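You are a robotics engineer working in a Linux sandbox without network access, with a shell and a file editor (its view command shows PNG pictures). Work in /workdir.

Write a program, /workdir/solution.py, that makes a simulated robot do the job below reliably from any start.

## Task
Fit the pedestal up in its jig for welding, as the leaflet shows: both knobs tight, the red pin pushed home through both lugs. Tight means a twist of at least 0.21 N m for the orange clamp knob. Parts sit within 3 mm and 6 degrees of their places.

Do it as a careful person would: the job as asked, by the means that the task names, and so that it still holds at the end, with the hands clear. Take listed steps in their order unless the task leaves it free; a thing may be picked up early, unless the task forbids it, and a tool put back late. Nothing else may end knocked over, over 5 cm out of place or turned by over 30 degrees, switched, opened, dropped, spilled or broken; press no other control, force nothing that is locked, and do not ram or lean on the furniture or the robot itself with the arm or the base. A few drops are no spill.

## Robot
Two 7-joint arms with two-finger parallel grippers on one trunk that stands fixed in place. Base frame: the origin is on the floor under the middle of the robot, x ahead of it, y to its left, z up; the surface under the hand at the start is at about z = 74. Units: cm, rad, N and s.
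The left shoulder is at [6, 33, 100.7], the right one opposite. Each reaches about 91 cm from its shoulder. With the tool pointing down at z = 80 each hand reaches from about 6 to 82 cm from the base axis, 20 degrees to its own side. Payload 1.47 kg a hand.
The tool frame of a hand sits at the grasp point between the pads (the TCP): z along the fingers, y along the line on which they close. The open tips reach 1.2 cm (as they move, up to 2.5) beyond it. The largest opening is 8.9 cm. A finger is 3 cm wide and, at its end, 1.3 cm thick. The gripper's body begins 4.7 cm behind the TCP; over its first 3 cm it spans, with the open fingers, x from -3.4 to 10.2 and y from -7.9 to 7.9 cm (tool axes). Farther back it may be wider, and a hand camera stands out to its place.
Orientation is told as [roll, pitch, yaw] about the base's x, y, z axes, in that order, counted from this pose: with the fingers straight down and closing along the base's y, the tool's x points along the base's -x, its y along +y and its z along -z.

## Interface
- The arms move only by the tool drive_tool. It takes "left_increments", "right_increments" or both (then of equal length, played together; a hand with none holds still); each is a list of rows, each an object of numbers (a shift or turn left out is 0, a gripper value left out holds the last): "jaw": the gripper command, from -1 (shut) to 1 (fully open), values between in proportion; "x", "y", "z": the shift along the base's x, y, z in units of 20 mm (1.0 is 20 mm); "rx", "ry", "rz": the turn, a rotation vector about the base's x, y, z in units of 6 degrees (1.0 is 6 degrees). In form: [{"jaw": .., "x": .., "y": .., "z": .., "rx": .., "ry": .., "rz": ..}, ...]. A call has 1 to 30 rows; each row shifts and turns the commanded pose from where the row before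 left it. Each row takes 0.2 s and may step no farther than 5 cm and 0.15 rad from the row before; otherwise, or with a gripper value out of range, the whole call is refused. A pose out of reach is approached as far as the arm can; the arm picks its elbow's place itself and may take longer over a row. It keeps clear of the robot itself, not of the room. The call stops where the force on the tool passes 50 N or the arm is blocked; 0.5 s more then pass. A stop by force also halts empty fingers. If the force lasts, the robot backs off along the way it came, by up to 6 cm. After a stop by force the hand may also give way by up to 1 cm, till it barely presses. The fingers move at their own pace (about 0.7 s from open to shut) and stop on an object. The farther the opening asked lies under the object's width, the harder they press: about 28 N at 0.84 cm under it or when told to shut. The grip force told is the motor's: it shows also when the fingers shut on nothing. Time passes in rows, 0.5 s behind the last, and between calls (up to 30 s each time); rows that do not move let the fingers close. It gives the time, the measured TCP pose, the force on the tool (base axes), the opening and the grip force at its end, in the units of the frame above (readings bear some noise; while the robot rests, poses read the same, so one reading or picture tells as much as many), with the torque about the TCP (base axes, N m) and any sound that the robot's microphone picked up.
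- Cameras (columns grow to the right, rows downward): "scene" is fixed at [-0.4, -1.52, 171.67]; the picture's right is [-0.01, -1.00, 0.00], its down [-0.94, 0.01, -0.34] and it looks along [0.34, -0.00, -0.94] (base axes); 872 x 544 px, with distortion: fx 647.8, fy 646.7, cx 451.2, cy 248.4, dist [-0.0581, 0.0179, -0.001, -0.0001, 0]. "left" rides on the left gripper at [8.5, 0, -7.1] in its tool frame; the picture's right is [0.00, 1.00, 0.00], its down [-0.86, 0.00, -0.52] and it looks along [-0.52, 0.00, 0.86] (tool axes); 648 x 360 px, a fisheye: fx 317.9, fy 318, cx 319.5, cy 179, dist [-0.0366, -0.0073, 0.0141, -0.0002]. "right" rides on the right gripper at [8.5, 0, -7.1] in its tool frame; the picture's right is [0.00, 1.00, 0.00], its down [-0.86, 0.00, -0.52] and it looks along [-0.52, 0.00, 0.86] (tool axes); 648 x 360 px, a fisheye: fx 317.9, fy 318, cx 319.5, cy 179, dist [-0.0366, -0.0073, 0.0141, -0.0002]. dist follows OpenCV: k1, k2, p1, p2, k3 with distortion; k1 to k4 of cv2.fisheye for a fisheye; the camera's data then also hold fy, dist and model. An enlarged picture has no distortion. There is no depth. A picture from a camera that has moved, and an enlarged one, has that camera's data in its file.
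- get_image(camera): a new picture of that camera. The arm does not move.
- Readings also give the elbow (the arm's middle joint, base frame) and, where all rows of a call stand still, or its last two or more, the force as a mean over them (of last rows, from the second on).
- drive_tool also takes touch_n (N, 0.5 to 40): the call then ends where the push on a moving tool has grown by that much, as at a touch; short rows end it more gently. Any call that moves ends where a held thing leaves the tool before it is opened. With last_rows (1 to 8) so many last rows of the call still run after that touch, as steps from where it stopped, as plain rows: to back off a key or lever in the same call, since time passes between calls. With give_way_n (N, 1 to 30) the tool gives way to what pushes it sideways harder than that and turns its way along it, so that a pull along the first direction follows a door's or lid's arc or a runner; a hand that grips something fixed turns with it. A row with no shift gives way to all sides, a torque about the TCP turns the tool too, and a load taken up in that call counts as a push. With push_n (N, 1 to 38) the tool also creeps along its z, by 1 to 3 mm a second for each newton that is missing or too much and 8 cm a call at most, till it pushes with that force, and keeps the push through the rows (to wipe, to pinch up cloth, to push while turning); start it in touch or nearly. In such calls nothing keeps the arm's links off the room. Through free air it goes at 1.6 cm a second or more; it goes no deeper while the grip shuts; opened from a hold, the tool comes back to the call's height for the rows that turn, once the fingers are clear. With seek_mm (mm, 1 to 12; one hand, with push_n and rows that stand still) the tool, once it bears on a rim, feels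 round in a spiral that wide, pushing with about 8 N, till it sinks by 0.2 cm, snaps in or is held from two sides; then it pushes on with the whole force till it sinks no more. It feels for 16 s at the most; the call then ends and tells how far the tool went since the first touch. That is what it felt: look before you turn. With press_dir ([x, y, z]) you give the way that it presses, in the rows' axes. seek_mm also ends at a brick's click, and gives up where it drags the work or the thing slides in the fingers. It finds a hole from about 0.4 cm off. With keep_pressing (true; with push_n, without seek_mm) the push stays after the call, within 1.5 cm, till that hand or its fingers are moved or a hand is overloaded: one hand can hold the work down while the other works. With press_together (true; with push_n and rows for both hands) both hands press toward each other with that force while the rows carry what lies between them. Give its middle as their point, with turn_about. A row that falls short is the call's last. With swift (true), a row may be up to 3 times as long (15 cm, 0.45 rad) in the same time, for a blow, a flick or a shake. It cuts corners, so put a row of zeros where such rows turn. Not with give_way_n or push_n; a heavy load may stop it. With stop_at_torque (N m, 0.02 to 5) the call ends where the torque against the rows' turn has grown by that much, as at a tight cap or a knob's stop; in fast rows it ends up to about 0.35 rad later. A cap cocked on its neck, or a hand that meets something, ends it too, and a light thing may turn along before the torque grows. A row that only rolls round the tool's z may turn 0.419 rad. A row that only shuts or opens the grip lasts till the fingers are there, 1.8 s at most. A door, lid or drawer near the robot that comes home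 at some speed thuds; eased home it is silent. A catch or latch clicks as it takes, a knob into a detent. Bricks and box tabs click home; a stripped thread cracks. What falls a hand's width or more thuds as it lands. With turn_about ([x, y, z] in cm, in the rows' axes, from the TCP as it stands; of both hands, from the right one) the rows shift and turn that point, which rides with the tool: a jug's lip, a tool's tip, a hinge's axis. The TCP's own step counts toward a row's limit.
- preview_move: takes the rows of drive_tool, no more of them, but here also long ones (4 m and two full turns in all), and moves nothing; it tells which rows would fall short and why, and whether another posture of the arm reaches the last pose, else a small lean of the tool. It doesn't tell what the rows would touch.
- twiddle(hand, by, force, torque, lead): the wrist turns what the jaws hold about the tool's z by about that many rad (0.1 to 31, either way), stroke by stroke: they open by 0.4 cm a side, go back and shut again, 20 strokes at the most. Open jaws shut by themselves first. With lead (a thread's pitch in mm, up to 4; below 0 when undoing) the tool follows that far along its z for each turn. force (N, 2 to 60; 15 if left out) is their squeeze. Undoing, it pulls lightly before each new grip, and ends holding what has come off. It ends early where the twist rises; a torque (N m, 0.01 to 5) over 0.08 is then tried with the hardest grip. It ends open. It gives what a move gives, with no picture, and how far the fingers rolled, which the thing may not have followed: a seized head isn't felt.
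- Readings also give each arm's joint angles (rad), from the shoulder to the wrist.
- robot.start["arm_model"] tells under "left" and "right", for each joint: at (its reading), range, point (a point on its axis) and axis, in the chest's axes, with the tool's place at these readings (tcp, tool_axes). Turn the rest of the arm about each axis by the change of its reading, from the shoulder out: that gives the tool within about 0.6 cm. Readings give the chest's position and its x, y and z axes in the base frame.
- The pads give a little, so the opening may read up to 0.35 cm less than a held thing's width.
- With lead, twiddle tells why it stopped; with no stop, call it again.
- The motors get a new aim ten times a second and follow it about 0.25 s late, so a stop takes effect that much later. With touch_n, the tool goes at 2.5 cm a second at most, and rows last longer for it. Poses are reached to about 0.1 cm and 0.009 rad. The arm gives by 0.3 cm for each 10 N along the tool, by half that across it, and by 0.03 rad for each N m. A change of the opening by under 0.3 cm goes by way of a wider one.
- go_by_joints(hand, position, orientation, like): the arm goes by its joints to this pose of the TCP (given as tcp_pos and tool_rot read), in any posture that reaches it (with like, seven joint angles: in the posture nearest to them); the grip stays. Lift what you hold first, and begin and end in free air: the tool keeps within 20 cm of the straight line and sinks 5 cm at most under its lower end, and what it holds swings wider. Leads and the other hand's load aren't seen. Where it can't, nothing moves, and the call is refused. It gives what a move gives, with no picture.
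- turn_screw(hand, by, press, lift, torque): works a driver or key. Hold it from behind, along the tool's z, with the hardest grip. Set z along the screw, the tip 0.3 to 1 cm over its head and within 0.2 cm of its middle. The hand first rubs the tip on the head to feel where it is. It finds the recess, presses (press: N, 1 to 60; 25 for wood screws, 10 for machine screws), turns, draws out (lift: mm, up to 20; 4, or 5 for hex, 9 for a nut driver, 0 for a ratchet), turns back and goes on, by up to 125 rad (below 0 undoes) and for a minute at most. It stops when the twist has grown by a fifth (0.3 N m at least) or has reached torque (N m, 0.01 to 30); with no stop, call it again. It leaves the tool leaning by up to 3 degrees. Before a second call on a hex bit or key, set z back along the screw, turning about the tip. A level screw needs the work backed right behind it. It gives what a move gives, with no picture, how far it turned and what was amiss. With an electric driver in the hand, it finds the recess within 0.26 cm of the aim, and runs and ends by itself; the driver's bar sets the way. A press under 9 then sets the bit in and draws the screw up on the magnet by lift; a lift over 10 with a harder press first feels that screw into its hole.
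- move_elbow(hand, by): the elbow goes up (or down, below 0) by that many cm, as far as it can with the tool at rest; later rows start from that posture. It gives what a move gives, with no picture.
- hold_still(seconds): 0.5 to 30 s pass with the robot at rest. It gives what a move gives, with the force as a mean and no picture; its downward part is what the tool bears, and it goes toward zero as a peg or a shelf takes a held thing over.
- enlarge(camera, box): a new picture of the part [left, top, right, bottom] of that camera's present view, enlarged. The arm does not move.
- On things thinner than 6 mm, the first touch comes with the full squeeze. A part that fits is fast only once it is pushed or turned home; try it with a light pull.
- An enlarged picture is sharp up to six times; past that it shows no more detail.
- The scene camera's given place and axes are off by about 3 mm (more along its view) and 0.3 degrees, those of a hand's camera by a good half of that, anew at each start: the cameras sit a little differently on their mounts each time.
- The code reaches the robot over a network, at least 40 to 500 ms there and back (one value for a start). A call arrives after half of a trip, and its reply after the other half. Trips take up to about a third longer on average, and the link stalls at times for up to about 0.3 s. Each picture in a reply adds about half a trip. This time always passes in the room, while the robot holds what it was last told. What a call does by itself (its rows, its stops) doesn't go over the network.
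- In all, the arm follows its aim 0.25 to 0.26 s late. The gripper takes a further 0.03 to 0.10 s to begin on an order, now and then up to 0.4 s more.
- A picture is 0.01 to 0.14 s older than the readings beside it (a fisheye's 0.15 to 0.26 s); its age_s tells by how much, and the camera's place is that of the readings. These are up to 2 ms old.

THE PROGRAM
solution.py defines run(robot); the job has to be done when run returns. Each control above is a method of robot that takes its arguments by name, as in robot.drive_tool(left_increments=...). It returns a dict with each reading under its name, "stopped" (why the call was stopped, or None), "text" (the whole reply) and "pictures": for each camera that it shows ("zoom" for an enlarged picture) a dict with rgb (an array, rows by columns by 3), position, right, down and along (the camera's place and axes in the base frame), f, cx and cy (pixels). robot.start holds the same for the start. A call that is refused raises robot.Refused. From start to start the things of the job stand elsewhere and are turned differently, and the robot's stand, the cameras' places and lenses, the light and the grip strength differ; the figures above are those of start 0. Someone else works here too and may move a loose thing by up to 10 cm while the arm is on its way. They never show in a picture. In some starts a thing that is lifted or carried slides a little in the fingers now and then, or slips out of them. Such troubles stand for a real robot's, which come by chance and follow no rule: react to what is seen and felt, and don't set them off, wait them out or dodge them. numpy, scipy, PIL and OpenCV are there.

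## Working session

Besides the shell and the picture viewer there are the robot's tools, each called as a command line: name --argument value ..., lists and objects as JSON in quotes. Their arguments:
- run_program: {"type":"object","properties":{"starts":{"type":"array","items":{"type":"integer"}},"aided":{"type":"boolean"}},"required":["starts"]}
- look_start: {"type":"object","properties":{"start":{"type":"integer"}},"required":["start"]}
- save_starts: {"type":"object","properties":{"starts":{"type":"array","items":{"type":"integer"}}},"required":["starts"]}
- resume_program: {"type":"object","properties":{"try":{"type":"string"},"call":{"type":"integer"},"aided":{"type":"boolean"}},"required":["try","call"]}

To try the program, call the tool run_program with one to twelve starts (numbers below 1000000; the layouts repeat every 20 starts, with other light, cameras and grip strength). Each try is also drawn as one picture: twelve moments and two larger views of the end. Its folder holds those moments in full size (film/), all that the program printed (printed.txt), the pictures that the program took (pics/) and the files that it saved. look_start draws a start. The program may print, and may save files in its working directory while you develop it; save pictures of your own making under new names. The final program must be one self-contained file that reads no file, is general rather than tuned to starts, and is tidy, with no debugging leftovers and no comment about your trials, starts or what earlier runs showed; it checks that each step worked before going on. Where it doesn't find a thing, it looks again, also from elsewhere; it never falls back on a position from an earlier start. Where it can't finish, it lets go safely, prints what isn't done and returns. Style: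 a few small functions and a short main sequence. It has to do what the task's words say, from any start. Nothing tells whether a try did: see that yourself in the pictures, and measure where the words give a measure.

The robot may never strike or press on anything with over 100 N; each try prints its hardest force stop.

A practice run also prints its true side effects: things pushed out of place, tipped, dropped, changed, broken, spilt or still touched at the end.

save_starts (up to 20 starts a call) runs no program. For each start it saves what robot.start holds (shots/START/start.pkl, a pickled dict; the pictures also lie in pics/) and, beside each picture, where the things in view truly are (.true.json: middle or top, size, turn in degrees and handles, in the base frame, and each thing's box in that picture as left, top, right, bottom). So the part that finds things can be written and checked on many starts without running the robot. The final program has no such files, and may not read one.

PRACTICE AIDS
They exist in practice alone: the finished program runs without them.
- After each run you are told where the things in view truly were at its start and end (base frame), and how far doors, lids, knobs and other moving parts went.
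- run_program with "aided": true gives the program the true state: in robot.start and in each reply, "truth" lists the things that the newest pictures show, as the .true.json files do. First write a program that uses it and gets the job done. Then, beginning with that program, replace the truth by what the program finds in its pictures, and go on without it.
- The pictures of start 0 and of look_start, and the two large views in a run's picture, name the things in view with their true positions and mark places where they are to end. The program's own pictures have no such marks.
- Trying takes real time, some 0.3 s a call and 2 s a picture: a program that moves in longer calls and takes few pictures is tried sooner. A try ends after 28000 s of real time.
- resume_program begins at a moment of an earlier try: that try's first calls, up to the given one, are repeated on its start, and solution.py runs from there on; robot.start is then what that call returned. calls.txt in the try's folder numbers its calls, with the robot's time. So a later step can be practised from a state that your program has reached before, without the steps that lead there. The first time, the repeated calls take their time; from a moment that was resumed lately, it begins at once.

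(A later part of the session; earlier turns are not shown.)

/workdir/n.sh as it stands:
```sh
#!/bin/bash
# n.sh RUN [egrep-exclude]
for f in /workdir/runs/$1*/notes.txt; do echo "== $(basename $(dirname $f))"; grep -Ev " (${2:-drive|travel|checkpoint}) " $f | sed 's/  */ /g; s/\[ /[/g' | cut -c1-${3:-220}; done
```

```bash
cd /workdir; ./n.sh 026 "drive|travel|checkpoint|sits|inspected" 170 | head -50
```

```text
== 026_start5
#388 t1019 c3 located web [54.737 -7.669 75.738] 0.792
#392 t1027 c5 over web [54.727 -7.678 75.727] 0.596
#393 t1029 c6 grasp left 0.200 [-0.164 -0.232 -1.676]
#395 t1033 c6 down [-0.091 0.008 -0.124 -0.005 -0. -0. ] None
#396 t1034 c6 shut 6.080 [-0.106 0.123 -0.223 -0.014 -0.003 -0.002]
#396 t1034 c7 meeting [36.001 1.768 79.232] [0.785 0. -3.142] [0.785 -0.001 0. ]
#404 t1049 c8 in hand web [-0.013 0.012 -0.15 -0. 0.015 0.006] 0.661
#406 t1054 c8 grasp right 3.400 [0.784 -0.008 0.015]
#408 t1057 c8 down [-0.054 0.131 0.09 -0.001 0.001 0.003] None
#409 t1059 c8 shut 0.520 [-0.063 0.081 0.082 -0. -0.001 0.007]
#420 t1082 c10 in hand web [-0.183 0.021 0.013 -0.002 0.001 -0.023] 0.769
#426 t1087 c11 in hand web [0.029 0.037 0.02 -0.008 0.002 0.003] 0.817
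#429 t1091 c11 lowered [0.013 0.014 0.065] None [-1.1 0.1 2.1] [-0.11 0.04 0.03]
#433 t1093 c12 in hand web [-0.015 -0.009 -0.018 0.011 -0.002 0.007] 0.819
#440 t1102 c13 placed web [45.57 -13.05 79.501] 0.763
#461 t1142 c19 located web [46.411 -11.496 78.216] 0.296
#467 t1151 c20 located web [46.142 -11.023 77.445] 0.298
#467 t1151 c20 SETBACK the web is not where it was
#480 t1171 c37 find web 0.371 [50.474 -13.163 78.375] [0.613 0.748 -0.254] [0.29 0.21 0.37 0. 0. ]
#480 t1171 c54 find web 0.258 [58.236 -12.123 78.329] [0.696 0.592 0.406] [0.25 0.26 0.25 0.24 0.22]
#480 t1171 c68 find web 0.116 [32.273 -18.784 76.725] [0.056 0.75 0.659] [0.11 0.12 0. 0.09 0. ]
#480 t1171 c85 find web 0.075 [61.432 -18.367 75.968] [-0.138 -0.027 0.99 ] [0. 0.06 0.07 0. 0.07]
#480 t1171 c96 find web 0.603 [58.338 -10.883 75.533] [-0.086 0.336 0.938] [0.6 0.6 0.6 0.59 0.29]
#500 t1239 c101 located web [58.341 -10.877 75.609] 0.739
#503 t1245 c105 over web [58.334 -10.881 75.644] 0.574
#504 t1248 c106 grasp left 3.770 [0.035 -0.062 3.069]
#506 t1252 c106 down [0.058 -0.195 0.013 -0.001 0. 0.001] None
#507 t1253 c106 shut 4.080 [0.037 -0.11 -0.103 -0. -0.001 -0.001]
#507 t1253 c106 SETBACK the fingers missed the web
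#531 t1299 c111 located web [58.337 -10.803 75.704] 0.741
#534 t1304 c113 over web [58.304 -10.78 75.667] 0.764
#535 t1306 c113 grasp left 1.570 [0.269 0.069 3.132]
#537 t1310 c113 down [-0.095 0.014 0.026 -0. 0.002 -0.003] None
#538 t1311 c113 shut 5.050 [-0.075 0.007 0.015 0.001 0.004 -0.002]
#538 t1311 c113 meeting [35.996 1.677 79.146] [0.735 -0.002 3.141] [0.735 0.004 -0.002]
#546 t1325 c115 in hand web [0.113 -0.005 -0.295 0.029 -0.018 0.004] 0.737
#548 t1330 c115 grasp right 3.400 [0.711 0.018 -0.014]
#550 t1333 c115 down [-0.017 -0.036 -0.019 0.001 0.004 0. ] None
#551 t1335 c115 shut 0.520 [-0.006 0.019 -0.038 -0.01 0.003 0.007]
#562 t1359 c117 in hand web [-0.243 0.141 0.011 -0.004 0.001 -0.012] 0.787
#568 t1364 c118 in hand web [0.006 -0.113 0.001 0.005 -0.002 -0.002] 0.839
#571 t1368 c118 lowered [-0.018 0.041 0.087] None [-3.2 -1.7 2.5] [-0.19 0.15 0.01]
#575 t1371 c119 in hand web [-0.025 0.02 -0.01 0. 0.001 -0.004] 0.867
#582 t1380 c120 placed web [48.405 -13.085 79.504] 0.789
#597 t1409 c123 END
```

```bash
cd /workdir && wc -l src/*.py && cat build.py && cat src/00_head.py src/10_shapes.py
```

```text
  110 src/00_head.py
  217 src/10_shapes.py
  210 src/20_vision.py
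  168 src/30_arm.py
  154 src/40_cell.py
  314 src/50_search.py
  108 src/60_grips.py
  243 src/65_pick.py
  255 src/70_job.py
 1779 total
"""build.py [final] [key=value ...]"""
import glob,re,sys
src=''.join(open(f).read() for f in sorted(glob.glob('/workdir/src/[0-9]*.py')))
if 'final' in sys.argv:
    src=''.join(l for l in src.splitlines(True) if not re.match(r'\s*(note|keep)\(',l))
else:
    opt={a.split('=')[0]:eval(a.split('=')[1]) if a.split('=')[1][0].isdigit() and not a.startswith('run') else a.split('=')[1] for a in sys.argv[1:]}
    if 'run' in opt:
        d=glob.glob(f"/workdir/runs/{opt['run']}*")[0]; opt['resume']=f"{d}/state_{opt['part']:02d}.pkl"
        opt['call']=int([l for l in open(d+'/notes.txt') if l.rstrip().endswith(f"checkpoint {opt['part']}")][0].split()[0][1:]); print(d,opt['call'])
    src+=f'\nOPTIONS = {opt!r}\n'+open('/workdir/hooks.py').read()+(open('/workdir/'+opt['exp']).read() if 'exp' in opt else '')
open('/workdir/solution.py','w').write(src); compile(src,'solution.py','exec')
"""Fits the pivot pedestal up in its jig. Lengths are in cm, angles in rad, poses are 4x4 matrices."""
import contextlib
import functools
import itertools
import math
from collections import namedtuple

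import cv2
import numpy as np

cv2.setNumThreads(1)

HANDS = ("left", "right")
OTHER = {"left": "right", "right": "left"}
X, Y, Z = np.eye(3)
QUARTER = math.pi / 2
TABLE_Z = 74.0
CAMERA_SIZE = 4.0


class Trouble(Exception):
    """A step did not work."""


class Lost(Trouble):
    """A part is not where it was taken to be."""

    def __init__(self, part, message):
        super().__init__(message)
        self.part = part


# ---------------------------------------------------------------- poses

def rotation(vector):
    return cv2.Rodrigues(np.asarray(vector, float))[0]


def rotation_vector(matrix):
    half = np.array([matrix[2, 1] - matrix[1, 2], matrix[0, 2] - matrix[2, 0], matrix[1, 0] - matrix[0, 1]]) / 2
    sine, cosine = np.linalg.norm(half), (np.trace(matrix) - 1) / 2
    if cosine < -0.99:
        return cv2.Rodrigues(np.ascontiguousarray(matrix))[0].ravel()
    return half * math.atan2(sine, cosine) / max(sine, 1e-12)


def frame(position=(0, 0, 0), axes=np.eye(3)):
    pose = np.eye(4)
    pose[:3, :3], pose[:3, 3] = axes, position
    return pose


def shift(x=0.0, y=0.0, z=0.0):
    return frame((x, y, z))


def turn(axis, angle):
    return frame(axes=rotation(np.asarray(axis) * angle))


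def inverse(pose):
    return frame(-pose[:3, 3] @ pose[:3, :3], pose[:3, :3].T)


def transform(pose, points):
    return np.asarray(points) @ pose[:3, :3].T + pose[:3, 3]


def twist(step):
    """The pose for a shift and a rotation vector."""
    return frame(step[:3], rotation(step[3:]))


def offset(pose, other):
    """The shift and the rotation vector, in the axes of pose, that lead to other."""
    relative = inverse(pose) @ other
    return np.r_[relative[:3, 3], rotation_vector(relative[:3, :3])]


def mismatch(pose, other):
    """One figure for how far two poses are apart; 0.1 rad counts as 1 cm."""
    return np.linalg.norm(offset(pose, other) * (1, 1, 1, 10, 10, 10))


def unit(vector):
    return vector / np.maximum(np.linalg.norm(vector, axis=-1, keepdims=True), 1e-9)


def angle_between(a, b):
    return math.acos(np.clip(unit(a) @ unit(b), -1, 1))


def tipping(a, b):
    """The least rotation that takes direction a to direction b."""
    return rotation(unit(np.cross(a, b) + 1e-9) * angle_between(a, b))


DOWN = turn(Y, math.pi)


def tool_pose(position, angles):
    roll, pitch, yaw = angles
    return frame(position) @ turn(Z, yaw) @ turn(Y, pitch) @ turn(X, roll) @ DOWN


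def tool_angles(pose):
    m = (pose @ DOWN)[:3, :3]
    return [math.atan2(m[2, 1], m[2, 2]), math.asin(np.clip(-m[2, 0], -1, 1)), math.atan2(m[1, 0], m[0, 0])]


# ---------------------------------------------------------------- shapes

def rectangle(length, width, x=0.0, y=0.0, corner=0.0):
    signs = np.array([(1, 1), (-1, 1), (-1, -1), (1, -1)])
    centres = signs * (length / 2 - corner, width / 2 - corner) + (x, y)
    if not corner:
        return centres
    return np.vstack([arc(corner, k * QUARTER, (k + 1) * QUARTER, 5) + c for k, c in enumerate(centres)])


def arc(radius, begin, end, count):
    angles = np.linspace(begin, end, count)
    return radius * np.c_[np.cos(angles), np.sin(angles)]


def circle(diameter, x=0.0, y=0.0):
    return arc(diameter / 2, 0, 2 * math.pi, 25)[:-1] + (x, y)


def mirrored(half):
    """A closed outline from its right half, given from the bottom to the top."""
    half = np.asarray(half, float)
    return np.vstack([half, half[::-1] * (-1, 1)])


def crossing(box, points, rays):
    """Which rays cross the box, and at what share of their length they enter and leave it."""
    a, b = (box.low - points) / rays, (box.high - points) / rays
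    enter, leave = np.maximum(np.minimum(a, b).max(1), 0), np.minimum(np.maximum(a, b).min(1), 1)
    return enter < leave, enter, leave


class Prism:
    """An outline with holes, drawn out along z. Knows its edges and the distance to any point."""

    def __init__(self, outline, low, high, holes=(), rims=(True, True), spacing=0.25):
        self.loops = [np.asarray(outline, float)] + [np.asarray(hole, float)[::-1] for hole in holes]
        self.low = np.r_[self.loops[0].min(0), low]
        self.high = np.r_[self.loops[0].max(0), high]
        self.rims, self.spacing = rims, spacing
        self.field = None if len(outline) == 4 and not holes else self.distance_field()

    def distance_field(self, scale=40):
        size = np.ceil((self.high - self.low)[:2] * scale).astype(int) + 3
        mask = np.zeros(size[::-1], np.uint8)
        cv2.fillPoly(mask, [np.round((loop - self.low[:2]) * scale + 1).astype(np.int32) for loop in self.loops], 1)
        outside, inside = (cv2.distanceTransform(m, cv2.DIST_L2, 3) for m in (1 - mask, mask))
        return (outside - inside + mask) / scale, scale

    def distance(self, points):
        beyond = np.maximum(self.low - points, points - self.high)
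        if self.field is not None:
            field, scale = self.field
            nearest = np.clip(points[..., :2], self.low[:2], self.high[:2])
            cell = np.round((nearest - self.low[:2]) * scale + 1).astype(int)
            flat = field[cell[..., 1], cell[..., 0]] + np.linalg.norm(points[..., :2] - nearest, axis=-1)
            beyond = np.stack([flat, beyond[..., 2]], -1)
        return np.linalg.norm(np.maximum(beyond, 0), axis=-1) + np.minimum(beyond.max(-1), 0)

    def hides(self, points, rays):
        hidden, enter, leave = crossing(self, points, rays)
        if hidden.any():
            along = enter[hidden, None] + (leave - enter)[hidden, None] * np.linspace(0.06, 0.94, 9)
            inside = self.distance(points[hidden, None] + rays[hidden, None] * along[..., None]) < -0.02
            hidden[hidden] = inside.any(1)
        return hidden

    def edges(self):
        """Rows of: point, direction, the normals of the two faces that meet there, whether it is a crease."""
        rows = []
        for loop in self.loops:
            sides = np.c_[np.roll(loop, -1, 0) - loop, np.zeros(len(loop))]
            lengths = np.linalg.norm(sides, axis=1)
            normals, starts = np.cross(unit(sides), Z), np.cumsum(lengths) - lengths
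            for s in np.arange(self.spacing / 2, lengths.sum(), self.spacing):
                k = np.searchsorted(starts, s) - 1
                point = loop[k] + sides[k, :2] * (s - starts[k]) / lengths[k]
                for used, z, face in zip(self.rims, (self.low[2], self.high[2]), (-Z, Z)):
                    if used:
                        rows.append(np.r_[point, z, unit(sides[k]), face, normals[k], 1])
            for k, point in enumerate(loop if self.rims[0] else ()):
                for z in np.arange(self.low[2] + self.spacing, self.high[2] - self.spacing / 2, self.spacing):
                    rows.append(np.r_[point, z, Z, normals[k - 1], normals[k], 0])
        return np.reshape(rows, (-1, 13))


def block(low, high):
    (x0, y0, z0), (x1, y1, z1) = low, high
    return Prism(rectangle(x1 - x0, y1 - y0, (x0 + x1) / 2, (y0 + y1) / 2), z0, z1, rims=(False, False))


def surface(prism, spacing):
    axes = [np.linspace(a, b, math.ceil((b - a) / spacing) + 1) for a, b in zip(prism.low, prism.high)]
    points = np.array(list(itertools.product(*axes)))
    return points[np.abs(prism.distance(points)) < 0.01]


class Shape:
    def __init__(self, *prisms):
        self.prisms = prisms
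        self.edges = np.vstack([prism.edges() for prism in prisms])
        self.low = np.min([prism.low for prism in prisms], 0)
        self.high = np.max([prism.high for prism in prisms], 0)
        self.middle = (self.low + self.high) / 2
        self.radius = np.linalg.norm(self.high - self.low) / 2

    @functools.lru_cache(None)
    def core(self, share, count=4):
        """Points inside the first prism: its surface, shrunk to this share."""
        points = surface(self.prisms[0], self.radius / count)
        return points.mean(0) + share * (points - points.mean(0))

    def facing(self, eye):
        """The edges that are turned toward eye."""
        rays = eye - self.edges[:, :3]
        first, second = ((rays * self.edges[:, k:k + 3]).sum(1) > 0 for k in (6, 9))
        return self.edges[np.where(self.edges[:, 12] > 0, first | second, first != second)]


def sheet(outline, thickness, holes=()):
    return Shape(Prism(outline, -thickness / 2, thickness / 2, holes, spacing=0.2))


def slab(length, width, top, x=0.0, y=0.0, bottom=0.0):
    return Prism(rectangle(length, width, x, y), bottom, top, rims=TOP_RIM)


def bolt(x, y, level):
    return Prism(circle(0.84, x, y), level, level + 0.18, rims=TOP_RIM)


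BOTH = (-1, 1)
TOP_RIM = (False, True)
STUD_X, WEB_Y, RIB_X, LUG_X = 8.0, 1.4, 3.42, 2.3
PLATE, WEB_HEIGHT, TAB, EYE_HEIGHT, STUD_HEIGHT = 0.6, 5.0, 0.55, 2.55, 2.3
PIN_LENGTH, PIN_HEAD = 6.35, 2.3
PAD_Z, BASE_Z, PITCH_MM = 2.36, 0.4, 1.5
LEAFLET_TOP = np.array([14.8, 26.5])
STANDING = turn(X, QUARTER)
ACROSS = turn(Z, QUARTER) @ STANDING

# Sheets lie in their xy plane, with y up once they stand. The knob's and the pin's z points to the head.
# A thing is told by the colour of its first prism.
SHAPES = {
    "foot plate": sheet(rectangle(19.13, 5.74, corner=0.45), PLATE,
                        [rectangle(4.05, 0.63, y=s * WEB_Y) for s in BOTH] + [circle(1.12, s * STUD_X) for s in BOTH]),
    "top plate": sheet(rectangle(9.93, 5.74, corner=0.25), PLATE,
                       [rectangle(2.55, 0.63, y=s * WEB_Y) for s in BOTH]
                       + [rectangle(0.73, 2.12, x=s * LUG_X) for s in BOTH]),
    "web": sheet(mirrored([(1.81, -TAB), (1.96, -0.4), (1.96, 0), (4.8, 0), (4.8, 5), (3.9, 5), (3.75, 4.85),
                           (3.75, 2.45), (3.09, 2.45), (3.09, 4.85), (2.94, 5), (1.2, 5), (1.2, 5.4), (1.05, 5.55)]), 0.5),
    "rib": sheet(mirrored([(0.92, 0), (1.07, 0.15), (1.07, 2.55), (1.73, 2.55), (1.73, 0.15), (1.88, 0),
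                           (2.9, 0), (2.9, 5)]), 0.5),
    "lug": sheet(mirrored(np.vstack([[(0.85, -TAB), (1, -0.4), (1, 0), (2.16, 0), (2.16, 0.7)],
                                     arc(1.66, 0.25, 1.44, 6) + (0, EYE_HEIGHT)])), 0.6, [circle(1.8, y=EYE_HEIGHT)]),
    "knob": Shape(Prism(circle(3.16), 1.6, 3.2, spacing=0.15), Prism(circle(2.0), 0, 1.6, spacing=0.15)),
    "pin": Shape(Prism(circle(2.36), 0, PIN_HEAD, spacing=0.15), Prism(circle(1.58), 0.2 - PIN_LENGTH, 0, spacing=0.15)),
    "jig": Shape(slab(22.87, 10.86, -1.03, bottom=-PAD_Z),
                 *[Prism(rectangle(4.37, 4.8, s * STUD_X), -1.03, 0, rims=TOP_RIM, spacing=0.15) for s in BOTH],
                 *[Prism(circle(0.82, s * STUD_X), 0, STUD_HEIGHT - 0.04, rims=TOP_RIM, spacing=0.15) for s in BOTH],
                 *[bolt(s * 10.4, t * 4.4, -1.03) for s in BOTH for t in BOTH]),
    "tray": Shape(slab(17, 15, BASE_Z), *[slab(0.8, 14.4, 1.4, s * 3.9) for s in BOTH],
                  *[bolt(s * 7.7, 0, BASE_Z) for s in BOTH]),
    "rack": Shape(slab(46.5, 7.2, BASE_Z), *[bolt(s * 22.45, s * 2.75, BASE_Z) for s in BOTH],
                  *[slab(9.2, 0.5, 1.7, x, s * 0.58) for x in (4.65, 16.65) for s in BOTH],
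                  *[slab(0.5, length, 1.7, x + s * 0.6) for s in BOTH
                    for x, length in ((-4.85, 5.8), (-9.85, 5.8), (-15.35, 4.4), (-20.35, 4.4))]),
    "pin rest": Shape(slab(7.5, 3.9, BASE_Z), *[slab(0.8, 2.6, 2.4, x) for x in (-2.8, 1.7)]),
    "leaflet": Shape(Prism([(0, 0), (19.3, 0), LEAFLET_TOP], -21, 21, spacing=0.5)),
}


UPRIGHT, LYING = [np.eye(4)], [turn(Y, QUARTER)]
ROUND = [turn(Z, k * math.pi / 12) for k in range(24)]
FLIPS = [np.eye(4), turn(Y, math.pi), turn(Z, math.pi), turn(X, math.pi)]
SYMMETRIES = {"foot plate": FLIPS, "top plate": FLIPS, "web": FLIPS[:2], "rib": FLIPS[:2], "lug": FLIPS[:2],
              "knob": ROUND, "pin": ROUND}


class Thing:
    """A shape at a pose. place is its pose in the jig's frame by design, once it has been fitted."""

    def __init__(self, kind, pose, shape=None):
        self.kind, self.pose, self.shape = kind, pose, shape or SHAPES[kind]
        self.place = None

    def middle(self):
        return transform(self.pose, self.shape.middle)

    def touches(self, points, room=0.0):
        """Whether any of the points is nearer than its room."""
        local, room = transform(inverse(self.pose), points), np.broadcast_to(room, len(points))
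        near = np.maximum(self.shape.low - local, local - self.shape.high).max(1) < room
        return near.any() and any((prism.distance(local[near]) < room[near]).any() for prism in self.shape.prisms)

    def points(self):
        return transform(self.pose, self.shape.edges[:, :3])

    def alike(self, pose):
        """Of its poses that look the same, the nearest to the given one."""
        return min((self.pose @ symmetry for symmetry in SYMMETRIES.get(self.kind, UPRIGHT)), key=lambda own: mismatch(own, pose))

    def hides(self, points, eye):
        points, eye = (transform(inverse(self.pose), p) for p in (points, eye))
        rays = eye - points - CAMERA_SIZE * unit(eye - points) + 1e-9
        hidden = crossing(self.shape, points, rays)[0]
        if hidden.any():
            hidden[hidden] = np.any([prism.hides(points[hidden], rays[hidden]) for prism in self.shape.prisms], 0)
        return hidden

    def outline(self, eye, screens=()):
        """The shape's edges that show from eye."""
        edges = self.shape.facing(transform(inverse(self.pose), eye))
        for thing in {self, *screens}:
            edges = edges[~thing.hides(transform(self.pose, edges[:, :3]), eye)]
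        return edges
```

```bash
cd /workdir && cat src/70_job.py
```

```text
# ---------------------------------------------------------------- putting a part in its place

DECK = 2 * PLATE + WEB_HEIGHT
PLACES = [("foot plate", shift(z=PLATE / 2)),
          *[("knob", shift(s * STUD_X, 0, PLATE)) for s in BOTH],
          *[("web", shift(0, s * WEB_Y, PLATE) @ STANDING) for s in BOTH],
          *[("rib", shift(s * RIB_X, 0, PLATE) @ ACROSS) for s in BOTH],
          ("top plate", shift(z=DECK - PLATE / 2)),
          *[("lug", shift(s * LUG_X, 0, DECK) @ ACROSS) for s in BOTH],
          ("pin", shift(-LUG_X - 0.3, 0, DECK + EYE_HEIGHT) @ turn(Y, -QUARTER))]
RESTS_ON = {"web": "foot plate", "rib": "web", "top plate": "web", "lug": "top plate", "pin": "lug"}
# How far out of its seat a part first meets others, and how far out it is left for screwing or pressing home.
ENGAGEMENT = {"foot plate": STUD_HEIGHT, "knob": STUD_HEIGHT - PLATE, "web": TAB, "rib": WEB_HEIGHT,
              "top plate": TAB, "lug": TAB, "pin": PIN_LENGTH}
LEFT_OUT = {"knob": 1.1, "pin": 0.9}
TIGHT_TORQUE, SEATED, UPRIGHT_ANGLE = 0.3, 0.28, 0.1


def seat_for(cell, kind, place):
    """Where the part belongs, going by the measured poses of the parts that take it."""
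    design = cell.jig.pose @ place
    errors = [offset(design, thing.pose @ inverse(thing.place) @ place)
              for thing in cell.fitted() if thing.kind == RESTS_ON.get(kind)]
    return design @ twist(np.mean(errors, 0)) if errors else design


def way_out(cell, kind):
    """Axes whose z is the direction in which a part leaves its seat."""
    return (cell.jig.pose @ turn(Y, -QUARTER * (kind == "pin")))[:3, :3]


def standing_out(cell, part, seat):
    return (part.pose - seat)[:3, 3] @ way_out(cell, part.kind)[:, 2]


def sits(cell, part, seat, out=0.0):
    """Whether the part is in its seat, or in line with it and at most this far out."""
    lifted = np.clip(standing_out(cell, part, seat), 0, out) * way_out(cell, part.kind)[:, 2]
    error = offset(frame(lifted) @ seat, part.alike(seat))
    tilt = error[3:5] if SYMMETRIES[part.kind] is ROUND else error[3:]
    note("sits", part.kind, error, standing_out(cell, part, seat))
    return np.linalg.norm(error[:3]) < SEATED and np.linalg.norm(tilt) < UPRIGHT_ANGLE


def watch(cell, arm, part):
    """Pictures of a part at the jig from the hand that works and from the other one."""
    observer = cell.other(arm)
    go_to_view(cell, observer, transform(cell.jig.pose, (0, 0, 5)), -0.8 * observer.side, 0.95, 36.0, True)
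    return [cell.look(each, part.middle(), view_radius(part)) for each in (observer, arm)]


def hover(cell, arm, seat, out):
    """Holds the part in line with its seat, this far out, and measures it there. Returns its pose in the seat."""
    part = arm.load
    for above in (3.0, 0.0):
        pose = seating(cell, arm, part, arm.grip, seat)
        if pose is None:
            raise Trouble(f"the {part.kind} cannot be set down with this grip")
        travel(cell, arm, frame(out * way_out(cell, part.kind)[:, 2] + above * Z) @ pose @ arm.grip.pose)
        measure_load(cell, arm, watch(cell, arm, part))
    return pose


def lower(cell, arm, seat):
    """Lowers the load into its seat, feeling round for the way in where it bears on a rim. Whether it got there."""
    part, left_out = arm.load, LEFT_OUT.get(arm.load.kind, 0)
    stopped = arm.move(shift(z=0.8 * left_out - 0.1 - standing_out(cell, part, seat)) @ arm.aim, 0.25, touch_n=8)
    note("lowered", (part.pose - seat)[:3, 3], stopped and stopped[:30], arm.readings[arm.hand + "_force"], arm.readings[arm.hand + "_ft_torque"])
    if part.kind == "foot plate" and standing_out(cell, part, seat) < STUD_HEIGHT / 2:
        return True
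    if standing_out(cell, part, seat) > left_out + 0.2:
        arm.drive([arm.aim] * 2, push_n=8, seek_mm=3, press_dir=[0, 0, -1])
        arm.aim = arm.pose
        note("sought", (part.pose - seat)[:3, 3], arm.readings["text"][-400:])
    measure_load(cell, arm, watch(cell, arm, part))
    return sits(cell, part, seat, left_out)


def slide_pin(cell, arm, seat, unloaded, end):
    """Slides the pin in short steps till it stands out by end. False if it jams.

    It is steered to ride lightly on the floor of the eyes, so that it neither lifts nor cocks a lug.
    """
    axes, way, jams = way_out(cell, "pin"), np.sign(end - standing_out(cell, arm.load, seat)), 0
    for _ in range(30):
        out, force = standing_out(cell, arm.load, seat), (arm.mean_force() - unloaded) @ axes
        note("pin", round(out, 2), force.round(1))
        if way * (out - end) > -0.06:
            return True
        jammed = abs(force[2]) > 3.5
        jams += jammed
        if jams > 2:
            break
        aside = np.clip(0.025 * (force[:2] - (1.5 * (out < PIN_LENGTH - 0.7), 0)), -0.06, 0.06)
        step = way * (-0.5 if jammed else min(0.5, abs(out - end)))
        arm.move(frame(axes @ (*aside, step)) @ arm.aim, 0.125, touch_n=6)
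    return False


def thread_pin(cell, arm, seat):
    """Slides the pin through both eyes. False if it jammed and was drawn out again."""
    unloaded = arm.mean_force()
    if slide_pin(cell, arm, seat, unloaded, LEFT_OUT["pin"]):
        return True
    if slide_pin(cell, arm, seat, unloaded, PIN_LENGTH + 0.3):
        return False
    release(arm)
    raise Trouble("the pin is stuck")


def insert(cell, arm, seat):
    """Feels the held part into its seat. If it does not get there it is drawn back, measured and tried anew."""
    part, way, clear = arm.load, way_out(cell, arm.load.kind)[:, 2], ENGAGEMENT[arm.load.kind]
    for _ in range(4):
        tool = hover(cell, arm, seat, clear + 1.2) @ arm.grip.pose
        arm.move(frame(way * (clear + 1.2)) @ tool, 0.7)
        arm.move(frame(way * (clear + 0.3)) @ tool, 0.5, touch_n=8)
        if (thread_pin if part.kind == "pin" else lower)(cell, arm, seat):
            return
        arm.move(frame(way * (clear + 1.2 - standing_out(cell, part, seat))) @ arm.aim, 0.3)
    raise Trouble(f"the {part.kind} does not go into its place")


def tighten(arm):
    arm.load = None
    for _ in range(5):
        reply = arm.call("twiddle", hand=arm.hand, by=31.0, force=15.0, torque=TIGHT_TORQUE, lead=PITCH_MM)
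        arm.aim = arm.pose
        note("twiddle", reply["stopped"], reply["fingers rolled"], arm.pose[:3, 3])
        if "twist" in (reply["stopped"] or ""):
            return
    raise Trouble("the knob does not get tight")


def measure_placed(cell, arm, part):
    views = watch(cell, arm, part)
    seen = fit(part, views, 0.3, (0.4, 0.4, 0.4, 0.05, 0.05, 0.05), cell.things)
    note("placed", part.kind, part.middle(), seen)
    keep(cell, "placed", part, views)
    if seen < SEEN:
        raise Trouble(f"the {part.kind} does not show in its place")


def press_pin(cell, arm, pin, seat):
    """Presses the pin's head home with the side of the shut fingers."""
    way, grip = way_out(cell, "pin")[:, 2], grip_at((0.7, 0, PIN_HEAD + FINGER / 2), X, Y, 0)
    pose = seating(cell, arm, pin, grip, seat)
    if pose is None:
        raise Trouble("the pin's head is out of reach")
    for depth in (0.1, 0.2, 0.3):
        start, end = (frame(way * out) @ pose @ grip.pose for out in (standing_out(cell, pin, seat) + 0.7, -depth))
        arm.set_opening(0)
        travel(cell, arm, shift(z=APPROACH) @ start)
        arm.move(start, 0.7, touch_n=6)
        stopped = arm.move(end, 0.125, touch_n=6)
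        note("pressed", (arm.pose - end)[:3, 3], stopped, arm.mean_force())
        pin.pose = frame(-way * standing_out(cell, pin, seat)) @ pin.pose
        arm.drive(line(arm.aim, start, 0.5) + line(start, shift(z=APPROACH) @ start, 1.0))
        arm.set_opening(OPEN)
        measure_placed(cell, arm, pin)
        if standing_out(cell, pin, seat) < 0.1:
            return


# ---------------------------------------------------------------- the job

MAX_SETBACKS = 12


def fit_part(cell, kind, place):
    seat = seat_for(cell, kind, place)
    part = min(cell.loose(kind), key=lambda thing: math.dist(thing.middle(), seat[:3, 3]), default=None) or search(cell, kind)
    arm, views = examine(cell, part, seat)
    engaged = sits(cell, part, seat, LEFT_OUT.get(kind, 0))
    if kind == "knob" or not engaged:
        arm = pick_up(cell, arm, part, seat, views)
        if not engaged:
            insert(cell, arm, seat)
        if kind == "knob":
            tighten(arm)
            part.pose = seat
        release(arm)
        measure_placed(cell, arm, part)
    if kind == "pin":
        press_pin(cell, arm, part, seat)
    if not sits(cell, part, seat):
        raise Trouble(f"the {kind} does not sit in its place")
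    part.pose, part.place = part.alike(seat), place


def inspect(cell):
    """Checks the pedestal from the top down, as far as a layer that holds. Parts out of place count as loose again."""
    middle = transform(cell.jig.pose, (0, 0, 4))
    views = [go_and_look(cell, arm, middle, 12, arm.side * heading, slant, 30.0) for arm in cell.arms
             for heading, slant in ((-0.7, 0.85), (-2.3, 0.6))]
    keep(cell, "inspect", None, views)
    for kind in reversed(ENGAGEMENT):
        layer = [part for part in cell.fitted() if part.kind == kind]
        for part in layer:
            seen = fit(part, views, 0.3, (0.4, 0.4, 0.4, 0.05, 0.05, 0.05), cell.things)
            note("inspected", kind, seen)
            if seen < SEEN - 0.1 or not sits(cell, part, seat_for(cell, kind, part.place)):
                part.place = None
        if any(part.place is not None for part in layer):
            return


def free_hands(cell):
    """Puts back what is held, and draws the hands away from whatever they are near."""
    for arm in sorted(cell.arms, key=lambda arm: arm.load is not None):
        if arm.load:
            put_back(cell, arm)
        elif not passes(cell, arm, arm.pose):
            release(arm)


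def still_to_fit(cell):
    return [(kind, place) for kind, place in PLACES if not any(part.place is place for part in cell.things)]


def assemble(cell):
    """Fits the parts in the leaflet's order, and takes stock after each setback and at the end."""
    setback = None
    for _ in range(MAX_SETBACKS):
        try:
            if setback:
                free_hands(cell)
            if isinstance(setback, Lost):
                find_again(cell, setback.part)
            if setback and cell.fitted():
                inspect(cell)
            while still_to_fit(cell):
                fit_part(cell, *still_to_fit(cell)[0])
            inspect(cell)
            if not still_to_fit(cell):
                return
            setback = None
        except Trouble as trouble:
            note("SETBACK", trouble)
            setback = trouble
    raise setback or Trouble("parts do not stay in their places")


def run(robot):
    cell = Cell(robot)
    try:
        survey(cell)
        assemble(cell)
    except (Trouble, robot.Refused) as trouble:
        print(f"Stopped: {trouble}. Not fitted: {', '.join(kind for kind, _ in still_to_fit(cell))}.")
    with contextlib.suppress(Trouble, robot.Refused):
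        free_hands(cell)
    for arm in cell.arms:
        with contextlib.suppress(Trouble, robot.Refused):
            park(cell, arm)
```

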